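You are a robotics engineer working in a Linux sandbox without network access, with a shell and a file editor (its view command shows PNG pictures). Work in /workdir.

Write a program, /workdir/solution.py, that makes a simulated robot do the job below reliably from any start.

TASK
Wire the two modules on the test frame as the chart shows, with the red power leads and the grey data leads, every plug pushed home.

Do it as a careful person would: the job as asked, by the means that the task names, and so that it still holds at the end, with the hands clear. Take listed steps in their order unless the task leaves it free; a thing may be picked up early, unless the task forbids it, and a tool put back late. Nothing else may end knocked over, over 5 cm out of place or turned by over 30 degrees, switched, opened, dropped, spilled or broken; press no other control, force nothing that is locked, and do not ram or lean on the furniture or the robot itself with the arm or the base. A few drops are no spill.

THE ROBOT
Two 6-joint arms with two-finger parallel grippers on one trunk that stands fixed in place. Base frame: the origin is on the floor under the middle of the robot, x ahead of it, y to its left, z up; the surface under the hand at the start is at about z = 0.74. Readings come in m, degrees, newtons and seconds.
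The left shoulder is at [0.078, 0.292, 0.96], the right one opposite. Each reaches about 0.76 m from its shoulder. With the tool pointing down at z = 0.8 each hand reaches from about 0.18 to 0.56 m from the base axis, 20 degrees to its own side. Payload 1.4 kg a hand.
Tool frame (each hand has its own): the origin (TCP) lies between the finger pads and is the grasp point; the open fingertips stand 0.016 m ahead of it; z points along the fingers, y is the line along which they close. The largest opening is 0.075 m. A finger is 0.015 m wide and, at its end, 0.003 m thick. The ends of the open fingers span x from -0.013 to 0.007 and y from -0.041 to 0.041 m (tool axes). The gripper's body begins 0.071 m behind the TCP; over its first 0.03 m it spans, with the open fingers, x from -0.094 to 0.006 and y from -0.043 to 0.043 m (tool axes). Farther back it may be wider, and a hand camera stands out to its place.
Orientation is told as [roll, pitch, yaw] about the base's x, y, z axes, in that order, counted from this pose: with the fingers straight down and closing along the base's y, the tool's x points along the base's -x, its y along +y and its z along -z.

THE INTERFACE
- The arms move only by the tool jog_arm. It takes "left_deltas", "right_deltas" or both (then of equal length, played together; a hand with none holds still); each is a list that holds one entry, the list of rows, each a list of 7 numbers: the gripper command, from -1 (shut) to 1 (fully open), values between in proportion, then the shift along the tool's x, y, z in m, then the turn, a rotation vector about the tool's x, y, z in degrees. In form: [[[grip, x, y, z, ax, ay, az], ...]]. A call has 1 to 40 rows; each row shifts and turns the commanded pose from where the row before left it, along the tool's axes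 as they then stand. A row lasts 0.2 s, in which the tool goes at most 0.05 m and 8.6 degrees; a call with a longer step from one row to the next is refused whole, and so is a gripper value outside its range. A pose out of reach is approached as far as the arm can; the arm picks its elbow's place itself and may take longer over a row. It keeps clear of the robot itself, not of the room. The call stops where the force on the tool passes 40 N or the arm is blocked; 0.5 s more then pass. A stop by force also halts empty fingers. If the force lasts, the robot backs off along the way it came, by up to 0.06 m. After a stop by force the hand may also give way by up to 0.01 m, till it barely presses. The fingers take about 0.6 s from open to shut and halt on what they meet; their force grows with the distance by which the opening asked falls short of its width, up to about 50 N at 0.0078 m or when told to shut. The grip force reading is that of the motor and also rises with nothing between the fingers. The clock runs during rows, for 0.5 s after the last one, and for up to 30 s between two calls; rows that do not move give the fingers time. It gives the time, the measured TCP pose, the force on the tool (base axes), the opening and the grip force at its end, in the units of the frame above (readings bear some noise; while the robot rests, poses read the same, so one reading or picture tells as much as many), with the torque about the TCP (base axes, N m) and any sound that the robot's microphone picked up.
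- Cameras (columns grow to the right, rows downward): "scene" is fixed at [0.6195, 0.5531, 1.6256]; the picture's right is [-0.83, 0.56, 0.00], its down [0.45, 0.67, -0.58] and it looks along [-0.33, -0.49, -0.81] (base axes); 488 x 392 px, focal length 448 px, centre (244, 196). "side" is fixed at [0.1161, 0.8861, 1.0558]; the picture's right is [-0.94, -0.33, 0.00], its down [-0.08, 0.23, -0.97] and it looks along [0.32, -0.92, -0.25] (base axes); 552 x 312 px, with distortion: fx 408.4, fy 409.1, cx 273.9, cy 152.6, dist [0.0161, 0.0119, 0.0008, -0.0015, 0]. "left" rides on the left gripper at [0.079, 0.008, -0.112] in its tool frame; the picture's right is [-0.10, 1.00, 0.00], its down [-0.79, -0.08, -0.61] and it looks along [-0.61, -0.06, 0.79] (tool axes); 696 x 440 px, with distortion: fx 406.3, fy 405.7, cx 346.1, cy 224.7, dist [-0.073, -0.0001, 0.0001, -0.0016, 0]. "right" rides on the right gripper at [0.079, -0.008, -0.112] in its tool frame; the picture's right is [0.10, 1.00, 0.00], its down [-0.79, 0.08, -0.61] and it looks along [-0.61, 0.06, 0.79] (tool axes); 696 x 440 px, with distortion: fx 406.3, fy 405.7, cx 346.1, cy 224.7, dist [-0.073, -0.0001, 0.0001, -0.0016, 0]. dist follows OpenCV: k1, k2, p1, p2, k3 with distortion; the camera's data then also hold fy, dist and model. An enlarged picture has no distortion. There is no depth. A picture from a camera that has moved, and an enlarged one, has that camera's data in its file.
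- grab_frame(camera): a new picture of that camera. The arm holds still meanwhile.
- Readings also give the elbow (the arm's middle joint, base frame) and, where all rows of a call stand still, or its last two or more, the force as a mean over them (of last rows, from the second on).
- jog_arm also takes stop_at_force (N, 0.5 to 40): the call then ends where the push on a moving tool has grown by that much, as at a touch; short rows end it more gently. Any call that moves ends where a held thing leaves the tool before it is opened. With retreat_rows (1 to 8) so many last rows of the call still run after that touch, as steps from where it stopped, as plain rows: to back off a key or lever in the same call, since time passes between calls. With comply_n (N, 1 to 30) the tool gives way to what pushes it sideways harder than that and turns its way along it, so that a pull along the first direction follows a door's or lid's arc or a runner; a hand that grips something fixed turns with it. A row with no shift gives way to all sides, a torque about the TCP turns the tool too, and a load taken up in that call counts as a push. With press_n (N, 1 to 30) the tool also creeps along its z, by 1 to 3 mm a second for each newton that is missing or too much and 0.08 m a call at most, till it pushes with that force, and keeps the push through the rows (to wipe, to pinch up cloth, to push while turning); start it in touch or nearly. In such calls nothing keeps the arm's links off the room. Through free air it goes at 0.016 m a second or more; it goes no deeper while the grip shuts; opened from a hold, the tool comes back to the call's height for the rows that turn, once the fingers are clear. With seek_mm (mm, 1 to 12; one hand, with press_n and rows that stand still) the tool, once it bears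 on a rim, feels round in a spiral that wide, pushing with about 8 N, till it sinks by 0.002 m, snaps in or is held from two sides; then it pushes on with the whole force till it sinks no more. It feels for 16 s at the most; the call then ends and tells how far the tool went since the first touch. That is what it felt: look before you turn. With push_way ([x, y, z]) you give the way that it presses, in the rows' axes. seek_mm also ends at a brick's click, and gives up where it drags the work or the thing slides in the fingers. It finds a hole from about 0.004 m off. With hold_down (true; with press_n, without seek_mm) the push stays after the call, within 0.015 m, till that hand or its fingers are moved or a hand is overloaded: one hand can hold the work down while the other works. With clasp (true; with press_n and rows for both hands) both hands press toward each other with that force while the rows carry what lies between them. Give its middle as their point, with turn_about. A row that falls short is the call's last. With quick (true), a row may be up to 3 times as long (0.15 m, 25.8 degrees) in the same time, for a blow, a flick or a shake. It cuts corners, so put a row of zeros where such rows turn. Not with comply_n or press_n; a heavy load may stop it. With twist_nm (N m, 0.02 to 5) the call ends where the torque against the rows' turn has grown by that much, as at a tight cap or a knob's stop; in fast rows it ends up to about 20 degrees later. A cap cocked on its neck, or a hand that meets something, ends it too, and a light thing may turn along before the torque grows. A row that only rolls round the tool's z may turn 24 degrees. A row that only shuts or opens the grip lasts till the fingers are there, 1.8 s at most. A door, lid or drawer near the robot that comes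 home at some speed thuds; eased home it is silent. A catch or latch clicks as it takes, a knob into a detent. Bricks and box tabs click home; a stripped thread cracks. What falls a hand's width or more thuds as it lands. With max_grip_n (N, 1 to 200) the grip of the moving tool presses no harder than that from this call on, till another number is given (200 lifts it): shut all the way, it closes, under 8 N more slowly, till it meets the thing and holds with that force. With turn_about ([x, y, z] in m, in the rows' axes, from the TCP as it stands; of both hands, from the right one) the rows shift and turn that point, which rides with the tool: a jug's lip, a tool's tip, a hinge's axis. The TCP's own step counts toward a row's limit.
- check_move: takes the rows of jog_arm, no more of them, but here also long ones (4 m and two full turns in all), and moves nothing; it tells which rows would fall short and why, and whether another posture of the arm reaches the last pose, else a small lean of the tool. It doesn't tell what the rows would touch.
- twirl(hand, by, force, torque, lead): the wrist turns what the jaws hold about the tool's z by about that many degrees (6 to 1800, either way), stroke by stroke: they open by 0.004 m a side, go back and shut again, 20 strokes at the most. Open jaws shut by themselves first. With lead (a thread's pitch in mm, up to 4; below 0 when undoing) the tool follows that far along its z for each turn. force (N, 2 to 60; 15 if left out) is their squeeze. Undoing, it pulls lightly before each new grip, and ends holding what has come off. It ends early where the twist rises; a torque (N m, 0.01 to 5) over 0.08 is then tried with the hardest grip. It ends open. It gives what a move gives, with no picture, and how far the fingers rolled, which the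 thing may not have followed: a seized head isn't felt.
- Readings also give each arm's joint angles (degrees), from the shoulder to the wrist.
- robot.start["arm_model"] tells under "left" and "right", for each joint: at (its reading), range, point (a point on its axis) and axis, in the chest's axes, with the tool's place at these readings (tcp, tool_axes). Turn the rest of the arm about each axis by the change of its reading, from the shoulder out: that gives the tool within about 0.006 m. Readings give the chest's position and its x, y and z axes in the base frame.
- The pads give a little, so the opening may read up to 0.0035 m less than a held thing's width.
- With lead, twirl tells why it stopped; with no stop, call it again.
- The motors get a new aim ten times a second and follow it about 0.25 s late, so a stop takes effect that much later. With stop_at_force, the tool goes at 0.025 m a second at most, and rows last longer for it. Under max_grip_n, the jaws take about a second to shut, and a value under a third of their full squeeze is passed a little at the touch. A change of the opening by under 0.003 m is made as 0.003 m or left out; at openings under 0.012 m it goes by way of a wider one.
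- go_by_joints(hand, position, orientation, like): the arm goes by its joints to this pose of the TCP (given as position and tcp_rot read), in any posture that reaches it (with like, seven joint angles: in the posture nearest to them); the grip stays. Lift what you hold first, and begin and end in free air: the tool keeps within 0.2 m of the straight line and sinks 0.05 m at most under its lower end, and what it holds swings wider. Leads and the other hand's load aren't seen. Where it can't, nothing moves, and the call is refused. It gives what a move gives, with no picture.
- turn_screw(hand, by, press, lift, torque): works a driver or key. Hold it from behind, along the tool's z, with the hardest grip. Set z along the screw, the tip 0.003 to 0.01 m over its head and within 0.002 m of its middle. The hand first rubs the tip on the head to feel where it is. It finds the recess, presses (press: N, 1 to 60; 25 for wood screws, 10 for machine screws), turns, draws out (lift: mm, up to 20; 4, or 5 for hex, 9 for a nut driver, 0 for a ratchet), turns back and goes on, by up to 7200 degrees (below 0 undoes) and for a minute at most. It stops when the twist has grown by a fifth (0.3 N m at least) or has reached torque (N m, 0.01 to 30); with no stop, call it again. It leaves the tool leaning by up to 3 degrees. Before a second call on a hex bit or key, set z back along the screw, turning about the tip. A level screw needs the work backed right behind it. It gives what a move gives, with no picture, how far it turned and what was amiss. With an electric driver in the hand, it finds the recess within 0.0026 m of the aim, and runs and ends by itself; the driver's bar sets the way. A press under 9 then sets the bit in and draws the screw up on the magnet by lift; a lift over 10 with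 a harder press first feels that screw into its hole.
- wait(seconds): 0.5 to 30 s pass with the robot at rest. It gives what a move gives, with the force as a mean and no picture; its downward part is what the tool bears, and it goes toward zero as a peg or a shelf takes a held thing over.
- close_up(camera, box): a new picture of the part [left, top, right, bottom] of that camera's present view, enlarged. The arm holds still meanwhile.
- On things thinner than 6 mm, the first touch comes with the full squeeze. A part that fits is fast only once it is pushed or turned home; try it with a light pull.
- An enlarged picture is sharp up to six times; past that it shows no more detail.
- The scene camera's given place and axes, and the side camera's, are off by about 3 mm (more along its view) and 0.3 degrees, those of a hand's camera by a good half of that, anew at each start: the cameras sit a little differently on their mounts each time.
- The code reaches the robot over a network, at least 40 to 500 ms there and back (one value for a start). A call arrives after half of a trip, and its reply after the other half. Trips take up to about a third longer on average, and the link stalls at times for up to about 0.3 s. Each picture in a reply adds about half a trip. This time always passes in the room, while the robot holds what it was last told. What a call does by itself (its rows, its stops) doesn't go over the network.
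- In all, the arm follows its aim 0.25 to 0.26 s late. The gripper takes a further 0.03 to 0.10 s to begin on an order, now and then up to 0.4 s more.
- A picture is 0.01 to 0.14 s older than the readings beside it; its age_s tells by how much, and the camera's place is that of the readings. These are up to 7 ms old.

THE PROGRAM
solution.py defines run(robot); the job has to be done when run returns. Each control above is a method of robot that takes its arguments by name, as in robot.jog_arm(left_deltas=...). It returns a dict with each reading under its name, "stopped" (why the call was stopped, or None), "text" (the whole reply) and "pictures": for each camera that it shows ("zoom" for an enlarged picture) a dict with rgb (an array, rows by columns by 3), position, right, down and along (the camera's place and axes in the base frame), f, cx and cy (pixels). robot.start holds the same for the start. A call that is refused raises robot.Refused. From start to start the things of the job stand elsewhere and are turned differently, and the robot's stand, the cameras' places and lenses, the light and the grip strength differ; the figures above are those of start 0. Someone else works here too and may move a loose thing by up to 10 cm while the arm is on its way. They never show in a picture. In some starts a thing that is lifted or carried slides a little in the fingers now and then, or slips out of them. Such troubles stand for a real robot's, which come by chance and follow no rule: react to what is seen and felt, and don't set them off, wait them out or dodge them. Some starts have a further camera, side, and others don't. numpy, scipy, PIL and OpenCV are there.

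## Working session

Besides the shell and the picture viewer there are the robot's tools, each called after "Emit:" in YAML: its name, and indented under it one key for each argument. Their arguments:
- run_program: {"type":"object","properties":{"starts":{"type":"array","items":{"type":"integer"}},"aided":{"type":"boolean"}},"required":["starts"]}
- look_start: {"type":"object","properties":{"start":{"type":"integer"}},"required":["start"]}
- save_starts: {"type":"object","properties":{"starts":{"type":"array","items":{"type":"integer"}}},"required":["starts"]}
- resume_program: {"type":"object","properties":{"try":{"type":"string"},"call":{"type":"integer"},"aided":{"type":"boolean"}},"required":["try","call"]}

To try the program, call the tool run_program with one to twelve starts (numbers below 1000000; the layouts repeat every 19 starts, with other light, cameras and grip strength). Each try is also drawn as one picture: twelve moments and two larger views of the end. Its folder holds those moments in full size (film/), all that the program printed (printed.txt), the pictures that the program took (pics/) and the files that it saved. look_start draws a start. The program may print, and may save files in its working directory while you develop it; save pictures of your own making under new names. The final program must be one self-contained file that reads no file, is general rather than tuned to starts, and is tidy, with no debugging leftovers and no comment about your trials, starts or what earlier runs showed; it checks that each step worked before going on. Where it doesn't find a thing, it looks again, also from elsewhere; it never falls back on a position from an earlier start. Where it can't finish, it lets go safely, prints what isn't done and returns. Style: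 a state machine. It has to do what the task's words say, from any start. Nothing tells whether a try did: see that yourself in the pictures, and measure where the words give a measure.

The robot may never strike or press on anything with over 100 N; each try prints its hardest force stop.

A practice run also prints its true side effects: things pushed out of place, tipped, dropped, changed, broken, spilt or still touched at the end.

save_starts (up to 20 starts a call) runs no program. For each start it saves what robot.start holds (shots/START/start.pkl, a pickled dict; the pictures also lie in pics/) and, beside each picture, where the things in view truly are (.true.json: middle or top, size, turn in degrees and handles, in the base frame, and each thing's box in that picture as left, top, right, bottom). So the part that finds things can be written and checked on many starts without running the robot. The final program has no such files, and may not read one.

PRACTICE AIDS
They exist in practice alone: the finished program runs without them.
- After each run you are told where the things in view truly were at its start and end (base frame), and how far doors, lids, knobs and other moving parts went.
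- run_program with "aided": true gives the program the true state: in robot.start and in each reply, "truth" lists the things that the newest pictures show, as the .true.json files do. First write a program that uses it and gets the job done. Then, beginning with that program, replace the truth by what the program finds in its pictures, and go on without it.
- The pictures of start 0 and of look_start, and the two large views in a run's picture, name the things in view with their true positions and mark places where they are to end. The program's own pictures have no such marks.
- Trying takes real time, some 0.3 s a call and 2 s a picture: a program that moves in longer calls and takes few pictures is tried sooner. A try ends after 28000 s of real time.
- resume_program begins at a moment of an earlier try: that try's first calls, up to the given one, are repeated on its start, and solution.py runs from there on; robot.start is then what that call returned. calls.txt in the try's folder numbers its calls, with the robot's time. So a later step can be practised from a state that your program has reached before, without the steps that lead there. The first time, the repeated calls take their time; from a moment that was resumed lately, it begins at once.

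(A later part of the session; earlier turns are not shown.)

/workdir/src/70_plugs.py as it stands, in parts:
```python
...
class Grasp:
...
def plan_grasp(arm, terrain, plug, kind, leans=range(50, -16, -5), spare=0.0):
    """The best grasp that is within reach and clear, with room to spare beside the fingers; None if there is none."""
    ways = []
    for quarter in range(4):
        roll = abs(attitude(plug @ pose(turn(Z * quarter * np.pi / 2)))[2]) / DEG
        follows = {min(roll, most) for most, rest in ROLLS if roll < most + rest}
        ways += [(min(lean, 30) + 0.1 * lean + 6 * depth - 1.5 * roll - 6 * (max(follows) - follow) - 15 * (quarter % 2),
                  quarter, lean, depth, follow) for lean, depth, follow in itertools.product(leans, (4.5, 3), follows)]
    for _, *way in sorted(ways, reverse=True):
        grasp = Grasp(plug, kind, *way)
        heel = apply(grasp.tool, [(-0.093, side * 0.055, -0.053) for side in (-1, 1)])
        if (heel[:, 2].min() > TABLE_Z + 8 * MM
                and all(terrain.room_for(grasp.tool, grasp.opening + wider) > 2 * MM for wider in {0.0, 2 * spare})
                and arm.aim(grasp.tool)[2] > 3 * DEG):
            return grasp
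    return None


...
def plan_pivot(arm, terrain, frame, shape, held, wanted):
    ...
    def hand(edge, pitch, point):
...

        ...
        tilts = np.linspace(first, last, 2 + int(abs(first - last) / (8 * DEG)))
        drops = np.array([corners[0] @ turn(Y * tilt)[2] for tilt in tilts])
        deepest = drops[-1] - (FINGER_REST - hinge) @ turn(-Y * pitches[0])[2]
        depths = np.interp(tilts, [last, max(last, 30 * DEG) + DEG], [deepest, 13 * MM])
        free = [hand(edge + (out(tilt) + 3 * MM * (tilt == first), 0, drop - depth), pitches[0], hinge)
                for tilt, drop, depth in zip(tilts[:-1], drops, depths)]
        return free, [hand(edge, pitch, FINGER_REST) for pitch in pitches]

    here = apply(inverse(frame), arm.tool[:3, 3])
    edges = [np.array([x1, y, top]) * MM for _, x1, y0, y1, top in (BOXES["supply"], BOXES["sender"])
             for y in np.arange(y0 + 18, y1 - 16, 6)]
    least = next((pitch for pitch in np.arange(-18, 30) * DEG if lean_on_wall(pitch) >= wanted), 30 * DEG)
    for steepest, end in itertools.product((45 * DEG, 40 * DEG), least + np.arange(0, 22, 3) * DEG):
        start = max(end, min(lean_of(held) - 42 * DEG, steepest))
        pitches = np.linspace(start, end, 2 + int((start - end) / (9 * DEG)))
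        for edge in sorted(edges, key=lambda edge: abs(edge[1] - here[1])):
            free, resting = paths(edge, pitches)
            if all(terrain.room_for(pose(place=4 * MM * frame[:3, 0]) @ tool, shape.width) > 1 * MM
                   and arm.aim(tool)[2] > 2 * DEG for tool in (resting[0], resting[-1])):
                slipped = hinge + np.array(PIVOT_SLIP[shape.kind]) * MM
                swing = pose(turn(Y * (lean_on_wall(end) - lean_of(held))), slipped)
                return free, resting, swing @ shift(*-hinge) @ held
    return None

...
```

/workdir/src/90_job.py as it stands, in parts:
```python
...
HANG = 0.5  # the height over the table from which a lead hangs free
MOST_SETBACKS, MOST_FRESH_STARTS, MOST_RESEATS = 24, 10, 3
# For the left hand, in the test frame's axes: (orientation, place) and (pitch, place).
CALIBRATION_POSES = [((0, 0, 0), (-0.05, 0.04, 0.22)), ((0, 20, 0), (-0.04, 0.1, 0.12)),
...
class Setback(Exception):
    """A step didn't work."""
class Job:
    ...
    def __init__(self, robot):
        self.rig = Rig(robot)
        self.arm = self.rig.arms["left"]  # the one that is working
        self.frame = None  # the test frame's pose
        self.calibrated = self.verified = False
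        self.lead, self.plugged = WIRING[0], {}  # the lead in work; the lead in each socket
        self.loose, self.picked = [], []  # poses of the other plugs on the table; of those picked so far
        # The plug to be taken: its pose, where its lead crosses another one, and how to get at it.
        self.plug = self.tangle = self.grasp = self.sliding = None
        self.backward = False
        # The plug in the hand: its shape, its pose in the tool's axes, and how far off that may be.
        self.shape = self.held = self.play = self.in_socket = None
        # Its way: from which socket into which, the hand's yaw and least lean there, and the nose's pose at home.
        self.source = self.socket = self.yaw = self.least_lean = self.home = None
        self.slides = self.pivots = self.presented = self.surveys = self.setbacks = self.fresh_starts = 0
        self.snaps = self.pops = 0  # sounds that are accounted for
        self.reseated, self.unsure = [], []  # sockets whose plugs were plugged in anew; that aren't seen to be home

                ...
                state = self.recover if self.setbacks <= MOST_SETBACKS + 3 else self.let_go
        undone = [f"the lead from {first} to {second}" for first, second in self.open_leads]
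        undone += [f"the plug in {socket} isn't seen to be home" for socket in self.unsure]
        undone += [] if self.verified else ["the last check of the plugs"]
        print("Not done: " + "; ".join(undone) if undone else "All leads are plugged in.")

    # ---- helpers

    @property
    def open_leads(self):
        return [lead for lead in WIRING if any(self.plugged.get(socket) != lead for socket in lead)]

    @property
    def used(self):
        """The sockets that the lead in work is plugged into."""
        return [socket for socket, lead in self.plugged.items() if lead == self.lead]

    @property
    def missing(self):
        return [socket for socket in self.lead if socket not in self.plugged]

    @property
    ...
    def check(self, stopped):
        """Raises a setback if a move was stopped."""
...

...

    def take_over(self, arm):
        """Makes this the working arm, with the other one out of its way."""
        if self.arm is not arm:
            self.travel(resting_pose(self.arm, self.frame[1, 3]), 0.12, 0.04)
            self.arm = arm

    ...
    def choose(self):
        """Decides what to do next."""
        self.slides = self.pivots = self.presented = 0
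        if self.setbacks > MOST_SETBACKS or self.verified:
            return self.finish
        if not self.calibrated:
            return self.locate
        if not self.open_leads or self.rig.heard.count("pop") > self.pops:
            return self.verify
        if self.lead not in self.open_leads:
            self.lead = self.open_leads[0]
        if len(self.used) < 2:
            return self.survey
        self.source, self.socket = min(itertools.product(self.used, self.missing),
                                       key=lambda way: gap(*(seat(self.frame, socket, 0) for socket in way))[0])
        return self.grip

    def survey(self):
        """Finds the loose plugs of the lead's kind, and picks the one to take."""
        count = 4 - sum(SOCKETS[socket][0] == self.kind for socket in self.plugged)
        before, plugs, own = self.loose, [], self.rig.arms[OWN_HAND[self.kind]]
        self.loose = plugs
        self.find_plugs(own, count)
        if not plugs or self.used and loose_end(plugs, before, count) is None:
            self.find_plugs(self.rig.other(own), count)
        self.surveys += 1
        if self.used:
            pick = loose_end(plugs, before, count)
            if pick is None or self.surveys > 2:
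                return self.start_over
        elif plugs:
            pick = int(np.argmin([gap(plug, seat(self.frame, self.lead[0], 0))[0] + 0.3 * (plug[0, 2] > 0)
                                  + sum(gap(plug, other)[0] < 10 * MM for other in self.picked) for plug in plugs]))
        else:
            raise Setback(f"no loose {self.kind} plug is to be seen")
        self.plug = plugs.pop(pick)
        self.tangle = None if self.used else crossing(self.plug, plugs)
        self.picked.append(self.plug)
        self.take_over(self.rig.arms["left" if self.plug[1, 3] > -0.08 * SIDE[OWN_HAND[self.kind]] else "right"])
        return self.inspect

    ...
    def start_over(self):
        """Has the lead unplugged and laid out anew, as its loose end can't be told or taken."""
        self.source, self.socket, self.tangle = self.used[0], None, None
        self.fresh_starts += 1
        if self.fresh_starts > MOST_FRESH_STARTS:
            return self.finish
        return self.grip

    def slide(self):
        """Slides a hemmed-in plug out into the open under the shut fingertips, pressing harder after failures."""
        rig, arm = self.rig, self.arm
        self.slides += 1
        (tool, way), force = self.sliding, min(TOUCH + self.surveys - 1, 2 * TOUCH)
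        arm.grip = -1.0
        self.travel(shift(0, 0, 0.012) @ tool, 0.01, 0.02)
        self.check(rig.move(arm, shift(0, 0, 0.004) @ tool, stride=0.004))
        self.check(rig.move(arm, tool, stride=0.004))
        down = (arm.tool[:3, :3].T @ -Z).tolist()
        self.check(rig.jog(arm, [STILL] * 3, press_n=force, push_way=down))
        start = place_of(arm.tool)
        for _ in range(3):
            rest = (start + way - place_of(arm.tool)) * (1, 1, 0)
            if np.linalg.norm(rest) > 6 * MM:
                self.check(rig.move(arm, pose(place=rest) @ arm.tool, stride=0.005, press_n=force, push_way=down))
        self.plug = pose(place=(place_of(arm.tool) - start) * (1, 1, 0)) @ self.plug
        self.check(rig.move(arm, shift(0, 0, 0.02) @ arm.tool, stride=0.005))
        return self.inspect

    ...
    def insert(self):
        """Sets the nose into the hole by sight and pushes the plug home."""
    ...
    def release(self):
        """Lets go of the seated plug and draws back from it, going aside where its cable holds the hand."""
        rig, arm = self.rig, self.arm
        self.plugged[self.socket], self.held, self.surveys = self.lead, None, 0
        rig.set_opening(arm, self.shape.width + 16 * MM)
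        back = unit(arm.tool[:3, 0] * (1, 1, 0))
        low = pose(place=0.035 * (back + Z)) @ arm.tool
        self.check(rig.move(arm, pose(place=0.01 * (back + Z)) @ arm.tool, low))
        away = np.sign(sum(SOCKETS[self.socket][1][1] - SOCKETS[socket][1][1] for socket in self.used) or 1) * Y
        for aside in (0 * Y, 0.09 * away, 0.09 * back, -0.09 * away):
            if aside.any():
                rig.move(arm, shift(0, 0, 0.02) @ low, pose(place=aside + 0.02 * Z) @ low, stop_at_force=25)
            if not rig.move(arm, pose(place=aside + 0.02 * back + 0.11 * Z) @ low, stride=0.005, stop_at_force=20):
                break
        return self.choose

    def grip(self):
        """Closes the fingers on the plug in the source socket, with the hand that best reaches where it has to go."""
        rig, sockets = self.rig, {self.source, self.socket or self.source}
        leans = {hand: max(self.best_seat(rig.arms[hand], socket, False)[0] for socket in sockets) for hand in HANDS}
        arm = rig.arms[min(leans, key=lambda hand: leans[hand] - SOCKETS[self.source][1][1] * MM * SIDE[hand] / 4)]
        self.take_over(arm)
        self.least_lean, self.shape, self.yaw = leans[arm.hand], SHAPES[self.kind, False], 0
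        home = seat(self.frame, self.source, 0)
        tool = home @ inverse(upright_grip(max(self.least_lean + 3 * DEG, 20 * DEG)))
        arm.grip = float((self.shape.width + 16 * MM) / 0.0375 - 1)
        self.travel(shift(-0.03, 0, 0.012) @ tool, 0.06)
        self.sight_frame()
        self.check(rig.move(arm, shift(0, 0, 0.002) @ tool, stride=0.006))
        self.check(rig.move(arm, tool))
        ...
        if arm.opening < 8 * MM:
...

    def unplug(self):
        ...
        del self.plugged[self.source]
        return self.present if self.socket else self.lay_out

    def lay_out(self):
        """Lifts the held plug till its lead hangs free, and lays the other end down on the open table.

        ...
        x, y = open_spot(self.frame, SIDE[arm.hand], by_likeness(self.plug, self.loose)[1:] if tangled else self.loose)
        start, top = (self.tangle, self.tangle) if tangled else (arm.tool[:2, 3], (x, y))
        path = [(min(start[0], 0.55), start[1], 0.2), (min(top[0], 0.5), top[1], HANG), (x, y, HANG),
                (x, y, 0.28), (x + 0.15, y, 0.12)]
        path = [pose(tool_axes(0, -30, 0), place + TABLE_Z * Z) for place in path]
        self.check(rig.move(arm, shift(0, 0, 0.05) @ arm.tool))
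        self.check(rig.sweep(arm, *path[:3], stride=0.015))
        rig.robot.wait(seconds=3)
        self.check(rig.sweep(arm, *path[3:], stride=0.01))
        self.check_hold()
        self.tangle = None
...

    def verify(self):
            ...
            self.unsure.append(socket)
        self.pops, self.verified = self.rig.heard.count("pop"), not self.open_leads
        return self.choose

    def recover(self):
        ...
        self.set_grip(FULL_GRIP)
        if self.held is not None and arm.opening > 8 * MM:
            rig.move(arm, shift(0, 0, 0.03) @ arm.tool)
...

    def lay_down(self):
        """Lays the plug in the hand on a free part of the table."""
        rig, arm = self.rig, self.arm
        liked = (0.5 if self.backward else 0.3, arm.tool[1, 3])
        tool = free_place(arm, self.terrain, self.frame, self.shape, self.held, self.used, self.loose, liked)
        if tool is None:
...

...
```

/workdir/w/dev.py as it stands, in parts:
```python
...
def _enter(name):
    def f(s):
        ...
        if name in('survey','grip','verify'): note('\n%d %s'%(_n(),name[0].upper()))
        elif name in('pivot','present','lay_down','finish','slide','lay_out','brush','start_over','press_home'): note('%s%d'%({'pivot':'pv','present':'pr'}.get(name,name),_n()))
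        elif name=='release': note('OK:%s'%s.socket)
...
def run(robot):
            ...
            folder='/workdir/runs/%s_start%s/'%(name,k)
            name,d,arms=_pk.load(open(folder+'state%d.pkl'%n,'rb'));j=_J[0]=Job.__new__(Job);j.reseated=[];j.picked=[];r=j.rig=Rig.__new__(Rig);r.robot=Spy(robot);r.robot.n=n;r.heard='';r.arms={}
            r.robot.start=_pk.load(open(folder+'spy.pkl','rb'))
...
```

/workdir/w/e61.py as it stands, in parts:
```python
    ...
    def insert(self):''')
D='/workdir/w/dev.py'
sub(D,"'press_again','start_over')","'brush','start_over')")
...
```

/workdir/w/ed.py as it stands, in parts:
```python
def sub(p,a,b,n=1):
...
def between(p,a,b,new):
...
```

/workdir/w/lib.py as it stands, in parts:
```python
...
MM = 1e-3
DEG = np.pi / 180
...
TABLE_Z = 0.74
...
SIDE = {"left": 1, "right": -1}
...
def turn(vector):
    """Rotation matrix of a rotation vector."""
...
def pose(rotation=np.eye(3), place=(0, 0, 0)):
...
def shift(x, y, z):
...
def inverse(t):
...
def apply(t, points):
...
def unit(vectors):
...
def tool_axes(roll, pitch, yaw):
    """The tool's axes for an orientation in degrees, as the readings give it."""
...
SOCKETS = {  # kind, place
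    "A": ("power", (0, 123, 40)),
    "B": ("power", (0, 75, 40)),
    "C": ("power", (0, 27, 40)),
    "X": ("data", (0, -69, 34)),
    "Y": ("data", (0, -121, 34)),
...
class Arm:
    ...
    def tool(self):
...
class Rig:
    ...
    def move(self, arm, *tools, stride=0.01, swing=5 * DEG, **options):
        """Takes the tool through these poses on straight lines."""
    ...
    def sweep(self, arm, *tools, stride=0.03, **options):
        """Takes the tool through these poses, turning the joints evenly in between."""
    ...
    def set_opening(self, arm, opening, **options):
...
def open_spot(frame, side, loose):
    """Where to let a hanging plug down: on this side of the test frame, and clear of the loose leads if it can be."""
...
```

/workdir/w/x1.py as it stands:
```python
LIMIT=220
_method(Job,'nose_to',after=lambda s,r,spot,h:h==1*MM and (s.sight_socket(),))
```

```bash
cd /workdir; grep -n "^\[7[4-9][0-9]\]" runs/073_start989035/log.txt | cut -c1-220 | head -80; ls runs/073_start989035 | grep -E "^v(6[4-9]|7)" | tr '\n' ' '; cat w/m
```

```text
610:[740] choose right green IN
611:[740] survey right green IN
612:[742]   frame [-0.1 -0.   0.  -0.1 -0.7 -0.3] 0.66 151 0.3s
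613:[742]   spots [[-95, -66], [152, -176], [-93, -85]] 0.5s
614:[743]   plug [-101.9  -79.9   15.3] [-172.   -16.2  -11.6] 0.76 52 0.7s true d[-4.   2.8  3.7] yaw -169 tilt 64
615:[743]   plug [-101.7  -78.9   13.7] [-172.   -16.4  -11.5] 0.68 47 0.1s true d[-4.2  1.8  5.3] yaw -169 tilt 64
616:[743]   plug [-102.   -80.2   16.1] [161.1  26.3 126.8] 0.90 67 1.7s true d[-3.9  3.1  2.9] yaw -169 tilt 64
617:[743]   plug [-102.1  -80.5   16.6] [161.1  26.4 127.1] 0.91 68 0.1s true d[-3.8  3.4  2.4] yaw -169 tilt 64
618:[743]   pick [-102.1  -80.5   16.6] others []
619:[744] inspect right green IN
620:[746]   plug [-100.1  -80.5   16.2] [160.5  26.3 127.3] 0.76 89 0.6s true d[-5.8  3.4  2.8] yaw -169 tilt 64
621:[746]   plug [-100.2  -80.5   16.4] [160.5  26.2 127.2] 0.76 89 0.1s true d[-5.7  3.4  2.6] yaw -169 tilt 64
622:[746]   plug [-100.1  -80.5   16.2] [160.5  26.3 127.3] 0.76 89 1.6s true d[-5.8  3.4  2.8] yaw -169 tilt 64
623:[746]   plug [-100.2  -80.5   16.4] [160.5  26.2 127.2] 0.76 89 0.1s true d[-5.7  3.4  2.6] yaw -169 tilt 64
624:[746]   grasp (3, 35, 4.5, 37) 0.0s
625:[746] take right green IN
626:[748]   plug [-101.3  -81.6   16.3] [160.6  26.4 127.1] 0.91 104 0.2s true d[-4.6  4.5  2.7] yaw -169 tilt 64
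627:[748]   grasp (3, 35, 4.5, 37) 0.0s
628:[750]   jog {'stop_at_force': 10} [-1.  -0.7 12.2] 24.7  
629:[753]   plug [-101.3  -82.1   37.2] [158.6  21.6  28.5] 0.92 79 0.2s true d[-3.6  2.1 -1.2] yaw -171 tilt 70
630:[753]   held lean 60.2 [-0.2 -0.3 16.6] open 12.2
631:[753] assign right green IN
632:[753] pivot right green IN
633:[755]   frame [-0.   0.1  0.1 -0.3  0.3 -0.4] 0.67 143 0.3s
634:[769]   jog  [ 3.2  6.9 -4.2] 12.0  stopped in row 6 (right hand): the force on the tool passed its limit at 49 N (the readings are from after the stop); the commanded pose is now the me
635:[769] SETBACK stopped in row 6 (right hand): the force on the tool passed its limit at 49 N (the readings are from after the stop); the commanded pose is now the measured one
636:[770] recover right green IN
637:[772]   jog  [-0.3  2.6 -4.9] 12.0  stopped in row 4 (right hand): the force on the tool passed its limit at 42 N (the readings are from after the stop); the commanded pose is now the me
638:[772] lay_down right green IN
639:[773]   jog  [ 2.4  5.3 -3.2] 12.0  stopped in row 3 (right hand): the force on the tool passed its limit at 45 N (the readings are from after the stop); the commanded pose is now the me
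640:[773] SETBACK stopped in row 3 (right hand): the force on the tool passed its limit at 45 N (the readings are from after the stop); the commanded pose is now the measured one
641:[774] recover right green IN
642:[776]   jog  [ 1.5  2.6 -5.7] 12.0  stopped in row 4 (right hand): the force on the tool passed its limit at 44 N (the readings are from after the stop); the commanded pose is now the me
643:[776] lay_down right green IN
644:[777]   jog  [-2.5  2.7 -4.9] 12.0  stopped in row 3 (right hand): the force on the tool passed its limit at 51 N (the readings are from after the stop); the commanded pose is now the me
645:[777] SETBACK stopped in row 3 (right hand): the force on the tool passed its limit at 51 N (the readings are from after the stop); the commanded pose is now the measured one
646:[778] recover right green IN
647:[780]   jog  [ 4.1  6.  -3.3] 12.0  stopped in row 4 (right hand): the force on the tool passed its limit at 46 N (the readings are from after the stop); the commanded pose is now the me
648:[780] lay_down right green IN
649:[781]   jog  [ 2.6  6.2 -4.8] 12.0  stopped in row 3 (right hand): the force on the tool passed its limit at 47 N (the readings are from after the stop); the commanded pose is now the me
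650:[781] SETBACK stopped in row 3 (right hand): the force on the tool passed its limit at 47 N (the readings are from after the stop); the commanded pose is now the measured one
651:[782] recover right green IN
652:[784]   jog  [ 3.9  7.  -4. ] 12.0  stopped in row 4 (right hand): the force on the tool passed its limit at 48 N (the readings are from after the stop); the commanded pose is now the me
653:[784] lay_down right green IN
654:[785]   jog  [ 4.8  7.1 -2.7] 12.0  stopped in row 2 (right hand): the force on the tool passed its limit at 50 N (the readings are from after the stop); the commanded pose is now the me
655:[785] SETBACK stopped in row 2 (right hand): the force on the tool passed its limit at 50 N (the readings are from after the stop); the commanded pose is now the measured one
656:[786] recover right green IN
657:[788]   jog  [ 1.1  3.1 -3.9] 12.0  stopped in row 4 (right hand): the force on the tool passed its limit at 44 N (the readings are from after the stop); the commanded pose is now the me
658:[788] lay_down right green IN
659:[789]   jog  [ 2.4  6.  -3.4] 12.0  stopped in row 3 (right hand): the force on the tool passed its limit at 42 N (the readings are from after the stop); the commanded pose is now the me
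660:[789] SETBACK stopped in row 3 (right hand): the force on the tool passed its limit at 42 N (the readings are from after the stop); the commanded pose is now the measured one
661:[790] recover right green IN
662:[792] lay_down right green IN
663:[794]   jog {'stop_at_force': 8} [0.4 0.2 2.9] 12.0  stopped in row 3 (right hand): the force on the tool changed by as much as was asked; the commanded pose now lies on the row's line, as far along as t
664:[796] choose right green IN
665:[796] survey right green IN
666:[798]   frame [-0.   0.   0.  -0.3 -0.2 -0.1] 0.68 154 0.2s
667:[798]   spots [[-68, -91], [151, -176], [-58, -454]] 0.5s
668:[799]   plug [-59.1 -90.3  10.3] [-159.1  -10.    -4.1] 0.59 73 0.9s true d[-5.8 -1.9 10.7] yaw -149 tilt 48
669:[799]   plug [-59.  -90.1  10. ] [-159.1   -9.4   -4.1] 0.57 71 0.1s true d[-5.9 -2.1 11. ] yaw -149 tilt 48
670:[799]   plug [-59.2 -90.5  10.6] [-158.9   -9.8   -4.3] 0.58 72 2.0s true d[-5.7 -1.7 10.4] yaw -149 tilt 48
671:[799]   plug [-59.  -90.1  10. ] [-159.1   -9.4   -4. ] 0.56 70 0.1s true d[-5.9 -2.1 11. ] yaw -149 tilt 48
v640.jpg v643.jpg v645.jpg v650.jpg v651.jpg v653.jpg v654.jpg v656.jpg v657.jpg v659.jpg v660.jpg v662.jpg v663.jpg v665.jpg v666.jpg v668.jpg v674.jpg v679.jpg v683.jpg v693.jpg v696.jpg v699.jpg v704.jpg v705.jpg v707.jpg v708.jpg v710.jpg v711.jpg v713.jpg v714.jpg v716.jpg v717.jpg v719.jpg v720.jpg v722.jpg v728.jpg v733.jpg v734s.jpg v742.jpg v743.jpg v744s.jpg v746.jpg v748.jpg v753.jpg v755.jpg v770s.jpg v774s.jpg v778s.jpg v782s.jpg v786s.jpg v790s.jpg v798.jpg v799.jpg #!/bin/bash
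# m cols scale files... : montage of the files that exist
cd /workdir; c=$1; s=$2; shift 2; rm -f w/a.png; python3 w/mont.py w/a.png $c $s $(for f in "$@"; do [ -f $f ] && echo $f; done)
```

```bash
cd /workdir; d=runs/073_start989035; w/m 2 1 $d/v744s.jpg $d/v770s.jpg $d/v778s.jpg $d/v790s.jpg
```

```text
(no output)
```

View /workdir/w/a.png

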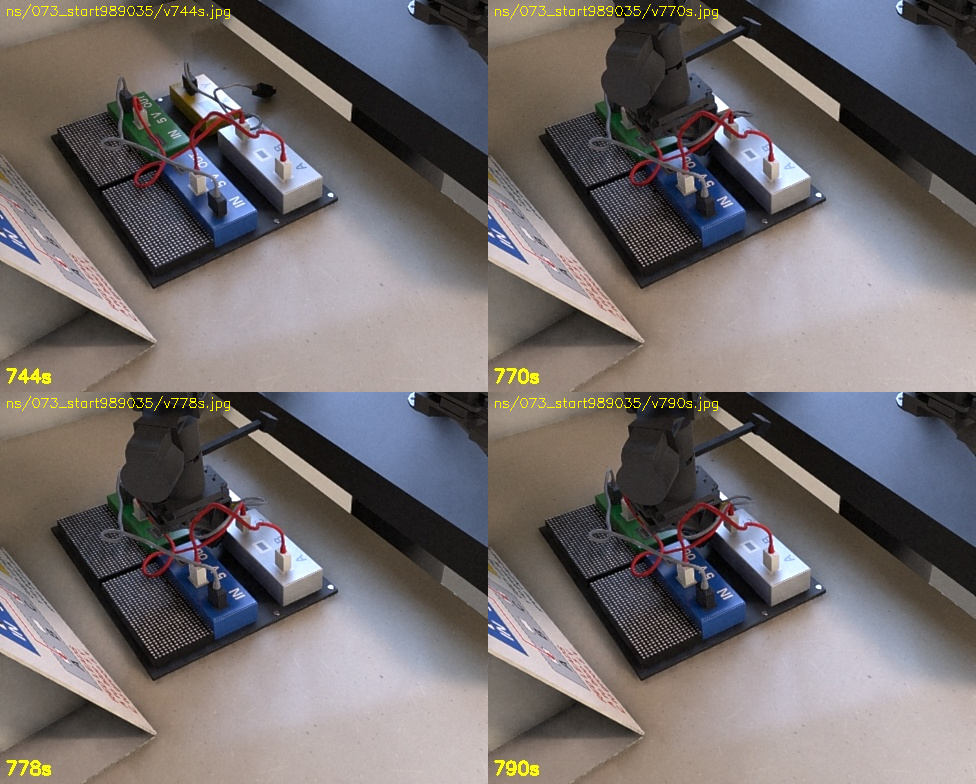

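```bash
cd /workdir; d=runs/073_start989035; w/m 3 0.75 $d/v622.jpg $d/v627.jpg $d/v640.jpg $d/v659.jpg $d/v662.jpg $d/v665.jpg $d/v674.jpg $d/v683.jpg $d/v693.jpg $d/v713.jpg $d/v716.jpg $d/v719.jpg; ls $d | grep -E "^v6[1-4]" | tr '\n' ' '
```

```text
v620.jpg v625.jpg v629.jpg v633.jpg v635.jpg v637.jpg v640.jpg v643.jpg v645.jpg 
```

View /workdir/w/a.png

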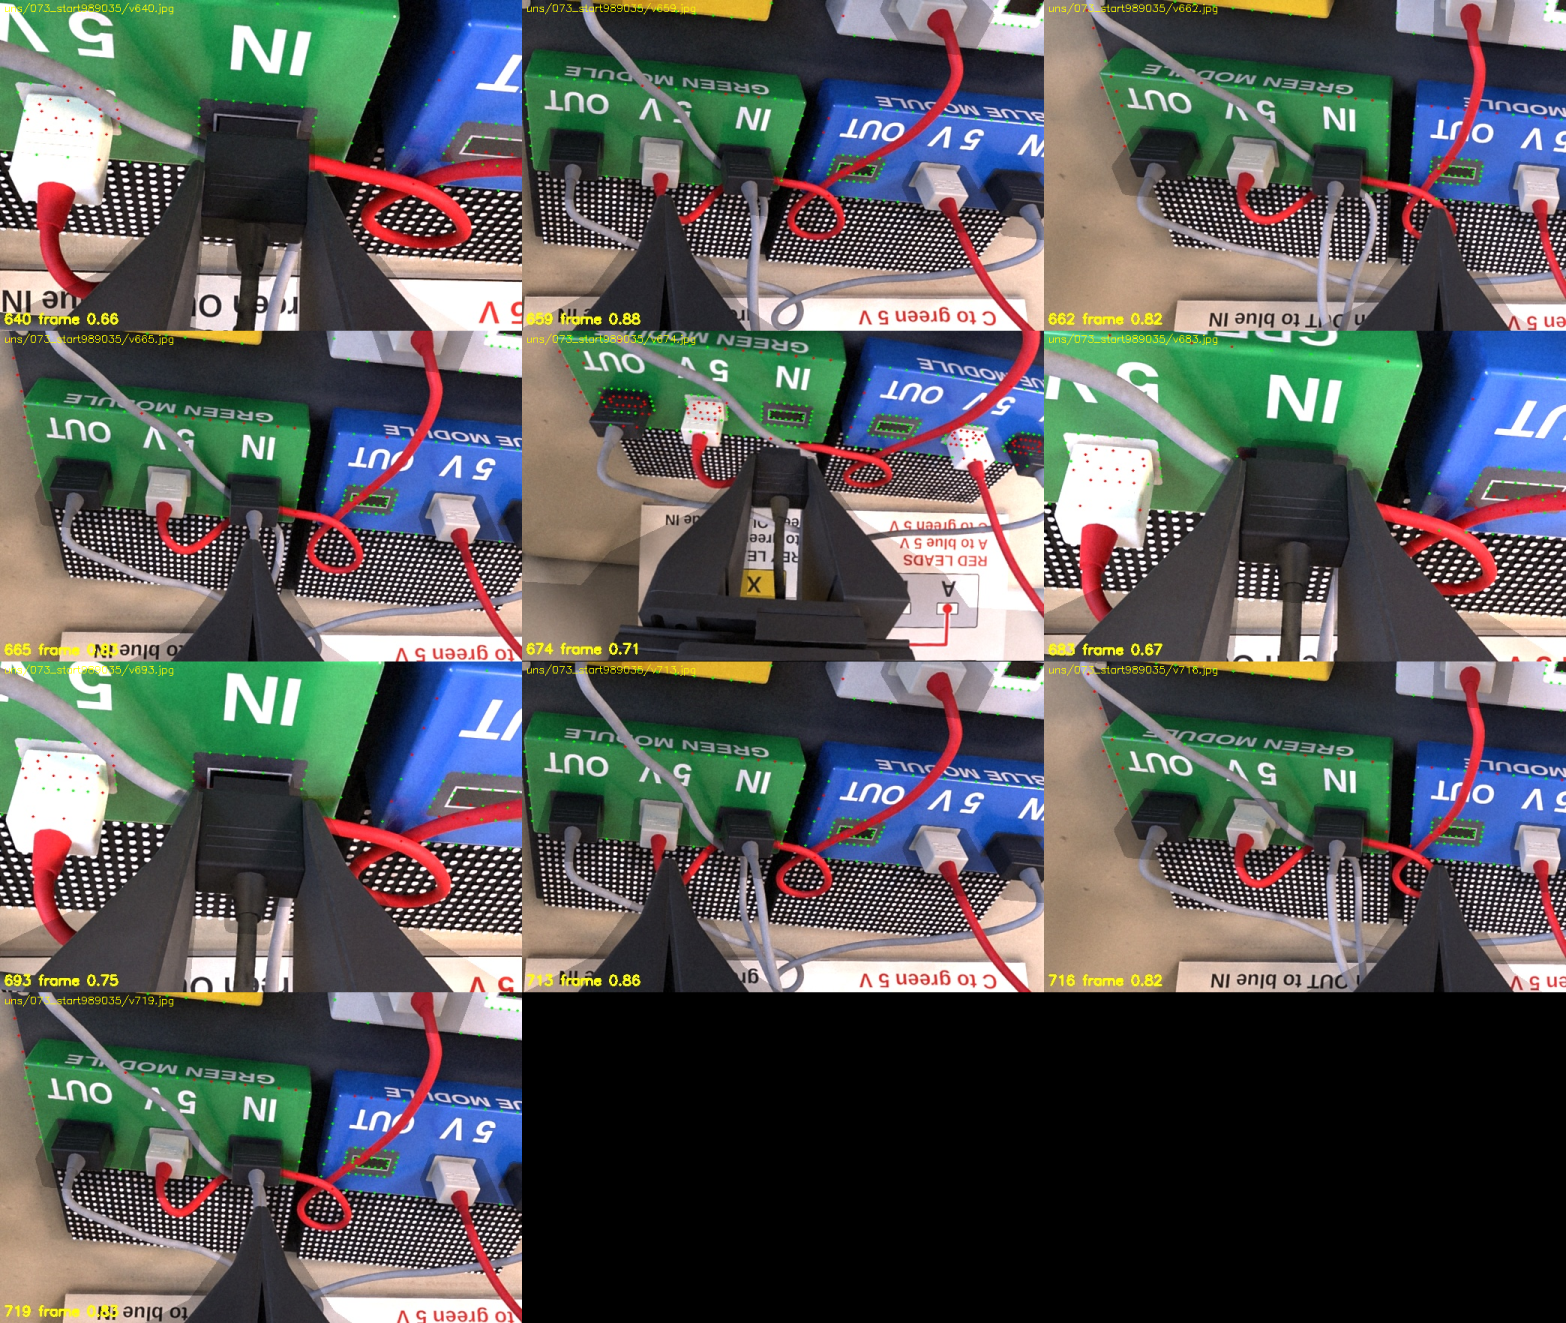

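```bash
cd /workdir; cat w/ed.py; cat > /tmp/e1.py <<'EOF'
import sys; sys.path.insert(0,'/workdir/w')
from ed import *
# pivot at the outer end of a box
sub(P,'''    here = apply(inverse(frame), arm.tool[:3, 3])
    edges =''','''    edges =''')
sub(P,"sorted(edges, key=lambda edge: abs(edge[1] - here[1]))","sorted(edges, key=lambda edge: -edge[1] * SIDE[arm.hand])")
sub(P,'''        ways += [(min(lean, 30) + 0.1 * lean + 6 * depth - 1.5 * roll - 6 * (max(follows) - follow) - 15 * (quarter % 2),
                  quarter, lean, depth, follow) for lean, depth, follow in itertools.product(leans, (4.5, 3), follows)]
''','''        for lean, depth, follow in itertools.product(leans, (4.5, 3), follows):
            cost = 1.5 * roll + 6 * (max(follows) - follow) + 15 * (quarter % 2)
            ways.append((min(lean, 30) + 0.1 * lean + 6 * depth - cost, quarter, lean, depth, follow))
''')
sub(J,'''MOST_SETBACKS, MOST_FRESH_STARTS, MOST_RESEATS = 24, 10, 3
''','''# The ways to let a hanging plug topple, one after another: the hand's heading toward the test frame, and its yaw.
TOPPLES = [(0, 0), (50, 0), (-30, 40), (20, -40), (80, 40)]
MOST_SETBACKS, MOST_SURVEYS, MOST_FRESH_STARTS, MOST_RESEATS = 24, 6, 8, 5
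''')
sub(J,'''        self.slides = self.pivots = self.presented = self.surveys = self.setbacks = self.fresh_starts = 0
''','''        self.slides = self.pivots = self.presented = self.surveys = self.setbacks = 0
        self.restarted, self.given_up = [], []  # leads that were laid out anew; that can't be plugged in
''')
sub(J,'''    @property
    def used(self):''','''    @property
    def to_do(self):
        return [lead for lead in self.open_leads if lead not in self.given_up]

    @property
    def used(self):''')
sub(J,'''        if not self.open_leads or self.rig.heard.count("pop") > self.pops:
            return self.verify
        if self.lead not in self.open_leads:
            self.lead = self.open_leads[0]
''','''        if not self.to_do or self.rig.heard.count("pop") > self.pops:
            return self.verify
        if self.lead not in self.to_do:
            self.lead = self.to_do[0]
''')
sub(J,'''self.rig.heard.count("pop"), not self.open_leads''','''self.rig.heard.count("pop"), not self.to_do''')
sub(J,'''        else:
            raise Setback(f"no loose {self.kind} plug is to be seen")
''','''        elif self.surveys > MOST_SURVEYS:
            return self.give_up_lead
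        else:
            raise Setback(f"no loose {self.kind} plug is to be seen")
''')
sub(J,'''        self.fresh_starts += 1
        if self.fresh_starts > MOST_FRESH_STARTS:
            return self.finish
        return self.grip
''','''        self.restarted.append(self.lead)
        return self.grip if self.restarted.count(self.lead) <= MOST_FRESH_STARTS else self.give_up_lead

    def give_up_lead(self):
        """Leaves the lead in work as it is, and goes on to the others."""
        self.given_up.append(self.lead)
        self.surveys = 0
        return self.choose
''')
between(J,'''        start, top = (self.tangle, self.tangle)''','''        rig.robot.wait(seconds=3)''','''        start, top = (self.tangle, self.tangle) if tangled else (arm.tool[:2, 3], (x, y))
        heading, yaw = TOPPLES[max(self.restarted.count(self.lead) - 1, 0) % len(TOPPLES)]
        away = turn(-Z * side * heading * DEG) @ (0.15, 0, 0)
        path = [((min(start[0], 0.55), start[1], 0.2), 0), ((min(top[0], 0.5), top[1], HANG), 0), ((x, y, HANG), yaw),
                ((x, y, 0.28), yaw), (away + (x, y, 0.12), yaw)]
        path = [pose(tool_axes(0, -30, -side * turned), place + TABLE_Z * Z) for place, turned in path]
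        self.check(rig.move(arm, shift(0, 0, 0.05) @ arm.tool))
        self.check(rig.sweep(arm, *path[:3], stride=0.005 if tangled else 0.015))
''')
sub(J,'''        rig, arm = self.rig, self.arm
        tangled = self.tangle is not None
        x, y = open_spot(self.frame, SIDE[arm.hand], by''','''        rig, arm = self.rig, self.arm
        side, tangled = SIDE[arm.hand], self.tangle is not None
        x, y = open_spot(self.frame, side, by''')
sub(J,'''        liked = (0.5 if self.backward else 0.3, arm.tool[1, 3])
''','''        liked = (0.5, arm.tool[1, 3]) if self.backward else self.frame[:2, 3] + (0, 0.27 * SIDE[arm.hand])
''')
between(J,'''        back = unit(arm.tool[:3, 0] * (1, 1, 0))
        low =''','''    def grip(self):''','''        back = unit(arm.tool[:3, 0] * (1, 1, 0))
        self.check(rig.move(arm, *(pose(place=step * (back + Z)) @ arm.tool for step in (0.01, 0.035))))
        away = np.sign(sum(SOCKETS[self.socket][1][1] - SOCKETS[socket][1][1] for socket in self.used) or 1) * Y
        self.get_clear(0.02 * back + 0.11 * Z, away, back, -away)
        return self.choose

''')
sub(J,'''"""Lets go of the seated plug and draws back from it, going aside where its cable holds the hand."""''','''"""Lets go of the seated plug and draws back from it."""''')
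sub(J,'''    def take_over(self, arm):''','''    def get_clear(self, lift, *ways):
        """Lifts the hand; while a cable holds it down, it first goes aside along one of the ways after another."""
        rig, arm, low = self.rig, self.arm, self.arm.tool
        for aside in np.array([0 * Y, *ways]) * 0.09:
            if aside.any():
                rig.move(arm, shift(0, 0, 0.02) @ low, pose(place=aside + 0.02 * Z) @ low, stop_at_force=25)
            if not rig.move(arm, pose(place=aside + lift) @ low, stride=0.005, stop_at_force=20):
                return

    def take_over(self, arm):''')
between(J,'''        if self.held is not None and arm.opening > 8 * MM:''','''    def lay_down(self):''','''        if arm.opening <= 8 * MM:
            self.held = None
        if self.held is None and arm.opening > 3 * MM:
            rig.set_opening(arm, arm.opening + 12 * MM)
        if arm.tool[2, 3] < TABLE_Z + 0.16:
            self.get_clear(0.06 * Z, SIDE[arm.hand] * Y, -X, X)
        return self.choose if self.held is None else self.lay_down

''')
sub(J,'''        return self.present if self.socket else self.lay_out

''','''        if not self.socket:
            return self.lay_out
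        return self.swing if self.reseated.count(self.socket) > 1 else self.present

    def swing(self):
        """Takes the plug up and round to one side or the other, so that its cable falls anew."""
        arm, turn_count = self.arm, self.reseated.count(self.socket)
        toward = np.sign(sum(SOCKETS[socket][1][1] - SOCKETS[self.socket][1][1] for socket in self.used) or 1)
        x, y = SWINGS[turn_count - 2] * np.array((1, toward))
        path = [shift(*step) @ arm.tool for step in ((0, 0, 0.05), (0, 0, 0.15), (x, y, 0.15), (x, y, 0.05))]
        self.check(self.rig.sweep(arm, *path, stride=0.01))
        return self.present

''')
sub(J,'''MOST_SETBACKS, MOST_SURVEYS''','''# The ways to swing a plug whose cable gets under it: ahead, and toward its lead's other end (m).
SWINGS = [(0.05, 0.075), (-0.07, -0.04), (-0.07, 0.075), (0.05, -0.04)]
MOST_SETBACKS, MOST_SURVEYS''')
sub('/workdir/w/dev.py',"j.reseated=[];j.picked=[];","j.reseated=[];j.picked=[];j.restarted=[];j.given_up=[];")
sub('/workdir/w/dev.py',"'start_over','press_home')","'start_over','press_home','swing','give_up_lead')")
EOF
python3 /tmp/e1.py; sed -n '/def lay_out/,/def verify/p;/def release/,/def grip/p;/def recover/,/def finish/p' src/90_job.py
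```

```text
def sub(p,a,b,n=1):
    s=open(p).read();assert s.count(a)>=1,(p,a);assert n==0 or s.count(a)==n,(p,a,s.count(a));open(p,'w').write(s.replace(a,b))
def between(p,a,b,new):
    s=open(p).read();i=s.index(a);j=s.index(b,i);open(p,'w').write(s[:i]+new+s[j:])
B,S,V,A,R,G,P,F,J=['/workdir/src/'+n+'.py' for n in '10_base 20_shapes 30_view 40_arm 50_rig 60_sight 70_plugs 80_find 90_job'.split()]
    def release(self):
        """Lets go of the seated plug and draws back from it."""
        rig, arm = self.rig, self.arm
        self.plugged[self.socket], self.held, self.surveys = self.lead, None, 0
        rig.set_opening(arm, self.shape.width + 16 * MM)
        back = unit(arm.tool[:3, 0] * (1, 1, 0))
        self.check(rig.move(arm, *(pose(place=step * (back + Z)) @ arm.tool for step in (0.01, 0.035))))
        away = np.sign(sum(SOCKETS[self.socket][1][1] - SOCKETS[socket][1][1] for socket in self.used) or 1) * Y
        self.get_clear(0.02 * back + 0.11 * Z, away, back, -away)
        return self.choose

    def grip(self):
    def lay_out(self):
        """Lifts the held plug till its lead hangs free, and lays the other end down on the open table.

        A lead that lies across another one is drawn straight up from there, so that the other one stays.
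        """
        rig, arm = self.rig, self.arm
        side, tangled = SIDE[arm.hand], self.tangle is not None
        x, y = open_spot(self.frame, side, by_likeness(self.plug, self.loose)[1:] if tangled else self.loose)
        start, top = (self.tangle, self.tangle) if tangled else (arm.tool[:2, 3], (x, y))
        heading, yaw = TOPPLES[max(self.restarted.count(self.lead) - 1, 0) % len(TOPPLES)]
        away = turn(-Z * side * heading * DEG) @ (0.15, 0, 0)
        path = [((min(start[0], 0.55), start[1], 0.2), 0), ((min(top[0], 0.5), top[1], HANG), 0), ((x, y, HANG), yaw),
                ((x, y, 0.28), yaw), (away + (x, y, 0.12), yaw)]
        path = [pose(tool_axes(0, -30, -side * turned), place + TABLE_Z * Z) for place, turned in path]
        self.check(rig.move(arm, shift(0, 0, 0.05) @ arm.tool))
        self.check(rig.sweep(arm, *path[:3], stride=0.005 if tangled else 0.015))
        rig.robot.wait(seconds=3)
        self.check(rig.sweep(arm, *path[3:], stride=0.01))
        self.check_hold()
        self.tangle = None
        return self.lay_down if self.backward else self.assign

    def verify(self):
    def recover(self):
        """Gets the hand clear after a setback."""
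        rig, arm = self.rig, self.arm
        self.set_grip(FULL_GRIP)
        if arm.opening <= 8 * MM:
            self.held = None
        if self.held is None and arm.opening > 3 * MM:
            rig.set_opening(arm, arm.opening + 12 * MM)
        if arm.tool[2, 3] < TABLE_Z + 0.16:
            self.get_clear(0.06 * Z, SIDE[arm.hand] * Y, -X, X)
        return self.choose if self.held is None else self.lay_down

    def lay_down(self):
        """Lays the plug in the hand on a free part of the table."""
        rig, arm = self.rig, self.arm
        liked = (0.5, arm.tool[1, 3]) if self.backward else self.frame[:2, 3] + (0, 0.27 * SIDE[arm.hand])
        tool = free_place(arm, self.terrain, self.frame, self.shape, self.held, self.used, self.loose, liked)
        if tool is None:
            raise Setback("there is no room to lay the plug down")
        self.travel(shift(0, 0, 0.01) @ tool, 0.03)
        rig.move(arm, tool, stride=0.003, stop_at_force=8)
        self.held = None
        rig.set_opening(arm, arm.opening + 16 * MM)
        self.check(rig.move(arm, shift(-0.02, 0, 0.05) @ arm.tool))
        return self.choose

    def finish(self):
```

```bash
cd /workdir; cat > /tmp/e2.py <<'EOF'
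import sys; sys.path.insert(0,'/workdir/w')
from ed import *
sub(J,'''    @property
    def terrain(self):''','''    @property
    def outward(self):
        """The sign of y from the lead's other end to the socket in work."""
        return np.sign(sum(SOCKETS[self.socket][1][1] - SOCKETS[socket][1][1] for socket in self.used) or 1)

    @property
    def terrain(self):''')
sub(J,'''        away = np.sign(sum(SOCKETS[self.socket][1][1] - SOCKETS[socket][1][1] for socket in self.used) or 1) * Y
        self.get_clear(0.02 * back + 0.11 * Z, away, back, -away)''','''        self.get_clear(0.02 * back + 0.11 * Z, self.outward * Y, back, -self.outward * Y)''')
between(J,'''        arm, turn_count = self.arm''','''        return self.present''','''        x, y = np.multiply(SWINGS[self.reseated.count(self.socket) - 2], (1, self.outward))
        path = [shift(*step) @ self.arm.tool for step in ((0, 0, 0.05), (0, 0, 0.15), (x, y, 0.15), (x, y, 0.05))]
        self.check(self.rig.sweep(self.arm, *path, stride=0.01))
''')
sub(J,'''ahead, and toward its lead's other end (m).
SWINGS = [(0.05, 0.075), (-0.07, -0.04), (-0.07, 0.075), (0.05, -0.04)]''','''ahead, and away from its lead's other end (m).
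SWINGS = [(0.05, -0.075), (-0.07, 0.04), (-0.07, -0.075), (0.05, 0.04)]''')
EOF
python3 /tmp/e2.py; grep -n LIMIT w/spy.py; echo "LIMIT=400" > w/x1.py; ls runs/073_start989035/state72*; EXTRA=w/x1.py w/b 073 720
```

```text
5:LIMIT=1300
15:            if s.made>LIMIT: raise SystemError('call limit')
runs/073_start989035/state720.pkl
runs/073_start989035/state725.pkl
runs/073_start989035/state726.pkl
```

Emit:
resume_program:
  try: "073_start989035"
  call: 720
  aided: true

```text
start 989035: the program ran to its end; ended at 1589 s after 401 calls; force stops 11, the hardest at 47 N; side effects: none; picture: runs/078_start989035/film.png
truly, at the start (base frame, m): red power lead middle [0.353, 0.358, 0.743]; power plug middle [0.239, 0.335, 0.746], turned -68.0 degrees; power plug middle [0.255, 0.296, 0.746], turned -68.0 degrees; red power lead middle [0.283, 0.173, 0.745]; power plug middle [0.218, 0.141, 0.746], turned -111.0 degrees; power plug middle [0.203, 0.101, 0.746], turned -111.0 degrees; grey data lead middle [0.363, -0.203, 0.743]; data plug middle [0.244, -0.204, 0.746], turned -65.0 degrees; data plug middle [0.262, -0.242, 0.746], turned -65.0 degrees; grey data lead middle [0.481, -0.403, 0.743]; data plug middle [0.383, -0.341, 0.746], turned -112.0 degrees; data plug middle [0.368, -0.38, 0.746], turned -112.0 degrees; wiring chart middle [0.676, 0.027, 0.873], turned -84.0 degrees
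truly, at the end (base frame, m): red power lead middle [0.402, 0.128, 0.885]; power plug middle [0.322, 0.113, 0.793], turned -90.0 degrees; power plug middle [0.422, 0.072, 0.789], turned -90.0 degrees; red power lead middle [0.415, -0.017, 0.796]; power plug middle [0.422, -0.093, 0.789], turned -91.0 degrees; power plug middle [0.322, 0.017, 0.793], turned -91.0 degrees; grey data lead middle [0.461, -0.009, 0.826]; data plug middle [0.422, -0.14, 0.789], turned -89.0 degrees; data plug middle [0.422, 0.12, 0.789], turned -91.0 degrees; grey data lead middle [0.366, -0.212, 0.778]; data plug middle [0.322, -0.131, 0.787], turned -90.0 degrees; data plug middle [0.41, -0.315, 0.754], turned -80.0 degrees; hub board middle [0.385, 0.575, 0.75], turned -87.0 degrees; wiring chart middle [0.676, 0.027, 0.873], turned -84.0 degrees; power supply middle [0.475, 0.575, 0.755], turned -87.0 degrees
Setback: stopped in row 11 (right hand): the held thing left the tool; the commanded pose is now the measured one
```

```bash
cd /workdir; w/s 078; cat runs/078_start989035/printed.txt | cut -c1-200 | head -30
```

```text
== 078_start989035
720 G <pop> swing726 pr728 H16(-6,11) f6.9 brush739 t3.9 F2.4 * H0.9 press_home759 F0.1 OK:green IN
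764 V green OUT=0.9 green 5 V=0.5 Y=1.1 green IN=2.3 green IN=1.1 green IN=2.3
782 G <pop> swing788 pr789 H15(-3,13) brush800 t6.8 t3.8 F1.6 H1.3 (-1.6,0.3) TILTt-1.4,0.3,0.8 H1.0 (-1.3,0.4) TILTt-2.0,0.3,1.7 H1.9 pr850 H15(-4,13) f6.7 brush861 t6.5 * F0.5 press_home885 F-0.2 OK:green IN
890 V green OUT=1.1 green 5 V=0.7 Y=1.2 Y=1.0 green IN=None green IN=None green IN=None
911 G <pop> swing917 pr919 H15(-7,12) f6.9 brush930 t6.2 F1.8 * H1.1 press_home948 F1.1 OK:green IN
953 V green OUT=0.9 green 5 V=0.8 Y=3.1 Y=2.9 Y=3.3
968 G <pop> pr974 H22(-3,11) brush985 t6.2 * F0.1 OK:Y
1006 V green OUT=0.9 green 5 V=0.9 green IN=4.0 green IN=3.3 green IN=2.7
1021 G <pop> swing1027 !!1028:row 11 (right hand): the held thing left the tool; the comm!!
1030 S start_over1073
1073 G <thud> <pop> lay_out1080 pr1085 H20(-2,12) brush1096 t3.6 * F-0.2 OK:Y
1115 S LIMIT END1121
Setback: stopped in row 11 (right hand): the held thing left the tool; the commanded pose is now the measured one
```

```bash
cd /workdir; d=runs/078_start989035; ls $d | grep -E "^v" | tr '\n' ' '; FULL=1 w/s 078 | grep " V "
```

```text
v1000.jpg v1003.jpg v1008.jpg v1009.jpg v1011.jpg v1012.jpg v1014.jpg v1015.jpg v1017.jpg v1018.jpg v1020.jpg v1021.jpg v1023.jpg v1029s.jpg v1032.jpg v1033.jpg v1034.jpg v1035.jpg v1036.jpg v1038.jpg v1039.jpg v1040.jpg v1041.jpg v1042.jpg v1044.jpg v1045.jpg v1046.jpg v1047.jpg v1048.jpg v1050.jpg v1051.jpg v1052.jpg v1053.jpg v1056.jpg v1057.jpg v1058.jpg v1059.jpg v1060.jpg v1062.jpg v1063.jpg v1064.jpg v1066.jpg v1067.jpg v1068.jpg v1070.jpg v1071.jpg v1072.jpg v1073s.jpg v1076.jpg v1087.jpg v1092.jpg v1096.jpg v1106.jpg v1109.jpg v1112.jpg v1117.jpg v1118.jpg v1119s.jpg v1122s.jpg v722.jpg v730.jpg v735.jpg v739.jpg v749.jpg v751.jpg v754.jpg v757.jpg v759.jpg v761.jpg v766.jpg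 v767.jpg v769.jpg v770.jpg v772.jpg v773.jpg v775.jpg v776.jpg v778.jpg v779.jpg v781.jpg v782.jpg v784.jpg v791.jpg v796.jpg v800.jpg v810.jpg v812.jpg v814.jpg v816.jpg v818.jpg v821.jpg v825.jpg v827.jpg v829.jpg v831.jpg v834.jpg v837.jpg v839.jpg v842.jpg v844.jpg v847.jpg v849.jpg v852.jpg v857.jpg v861.jpg v871.jpg v873.jpg v875.jpg v877.jpg v879.jpg v882.jpg v885.jpg v887.jpg v892.jpg v893.jpg v895.jpg v896.jpg v898.jpg v899.jpg v901.jpg v902.jpg v904.jpg v905.jpg v907.jpg v908.jpg v910.jpg v911.jpg v913.jpg v921.jpg v926.jpg v930.jpg v940.jpg v943.jpg v946.jpg v948.jpg v950.jpg v955.jpg v956.jpg v958.jpg v959.jpg v961.jpg v962.jpg v964.jpg v965.jpg v967.jpg v968.jpg v970.jpg v976.jpg v981.jpg v985.jpg v995.jpg v997.jpg 764 V green OUT=0.9|0 green 5 V=0.5|0 Y=1.1|0 green IN=2.3|1 green IN=1.1|1 green IN=2.3|1
890 V green OUT=1.1|0 green 5 V=0.7|0 Y=1.2|0 Y=1.0|0 green IN=None|2 green IN=None|2 green IN=None|2
953 V green OUT=0.9|0 green 5 V=0.8|0 Y=3.1|2 Y=2.9|2 Y=3.3|2
1006 V green OUT=0.9|0 green 5 V=0.9|0 green IN=4.0|3 green IN=3.3|3 green IN=2.7|3
```

```bash
cd /workdir; d=runs/078_start989035; w/m 3 0.75 $d/v730.jpg $d/v751.jpg $d/v775.jpg $d/v776.jpg $d/v791.jpg $d/v904.jpg $d/v905.jpg $d/v921.jpg $d/v961.jpg $d/v962.jpg $d/v1014.jpg $d/v1029s.jpg
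```

```text
(no output)
```

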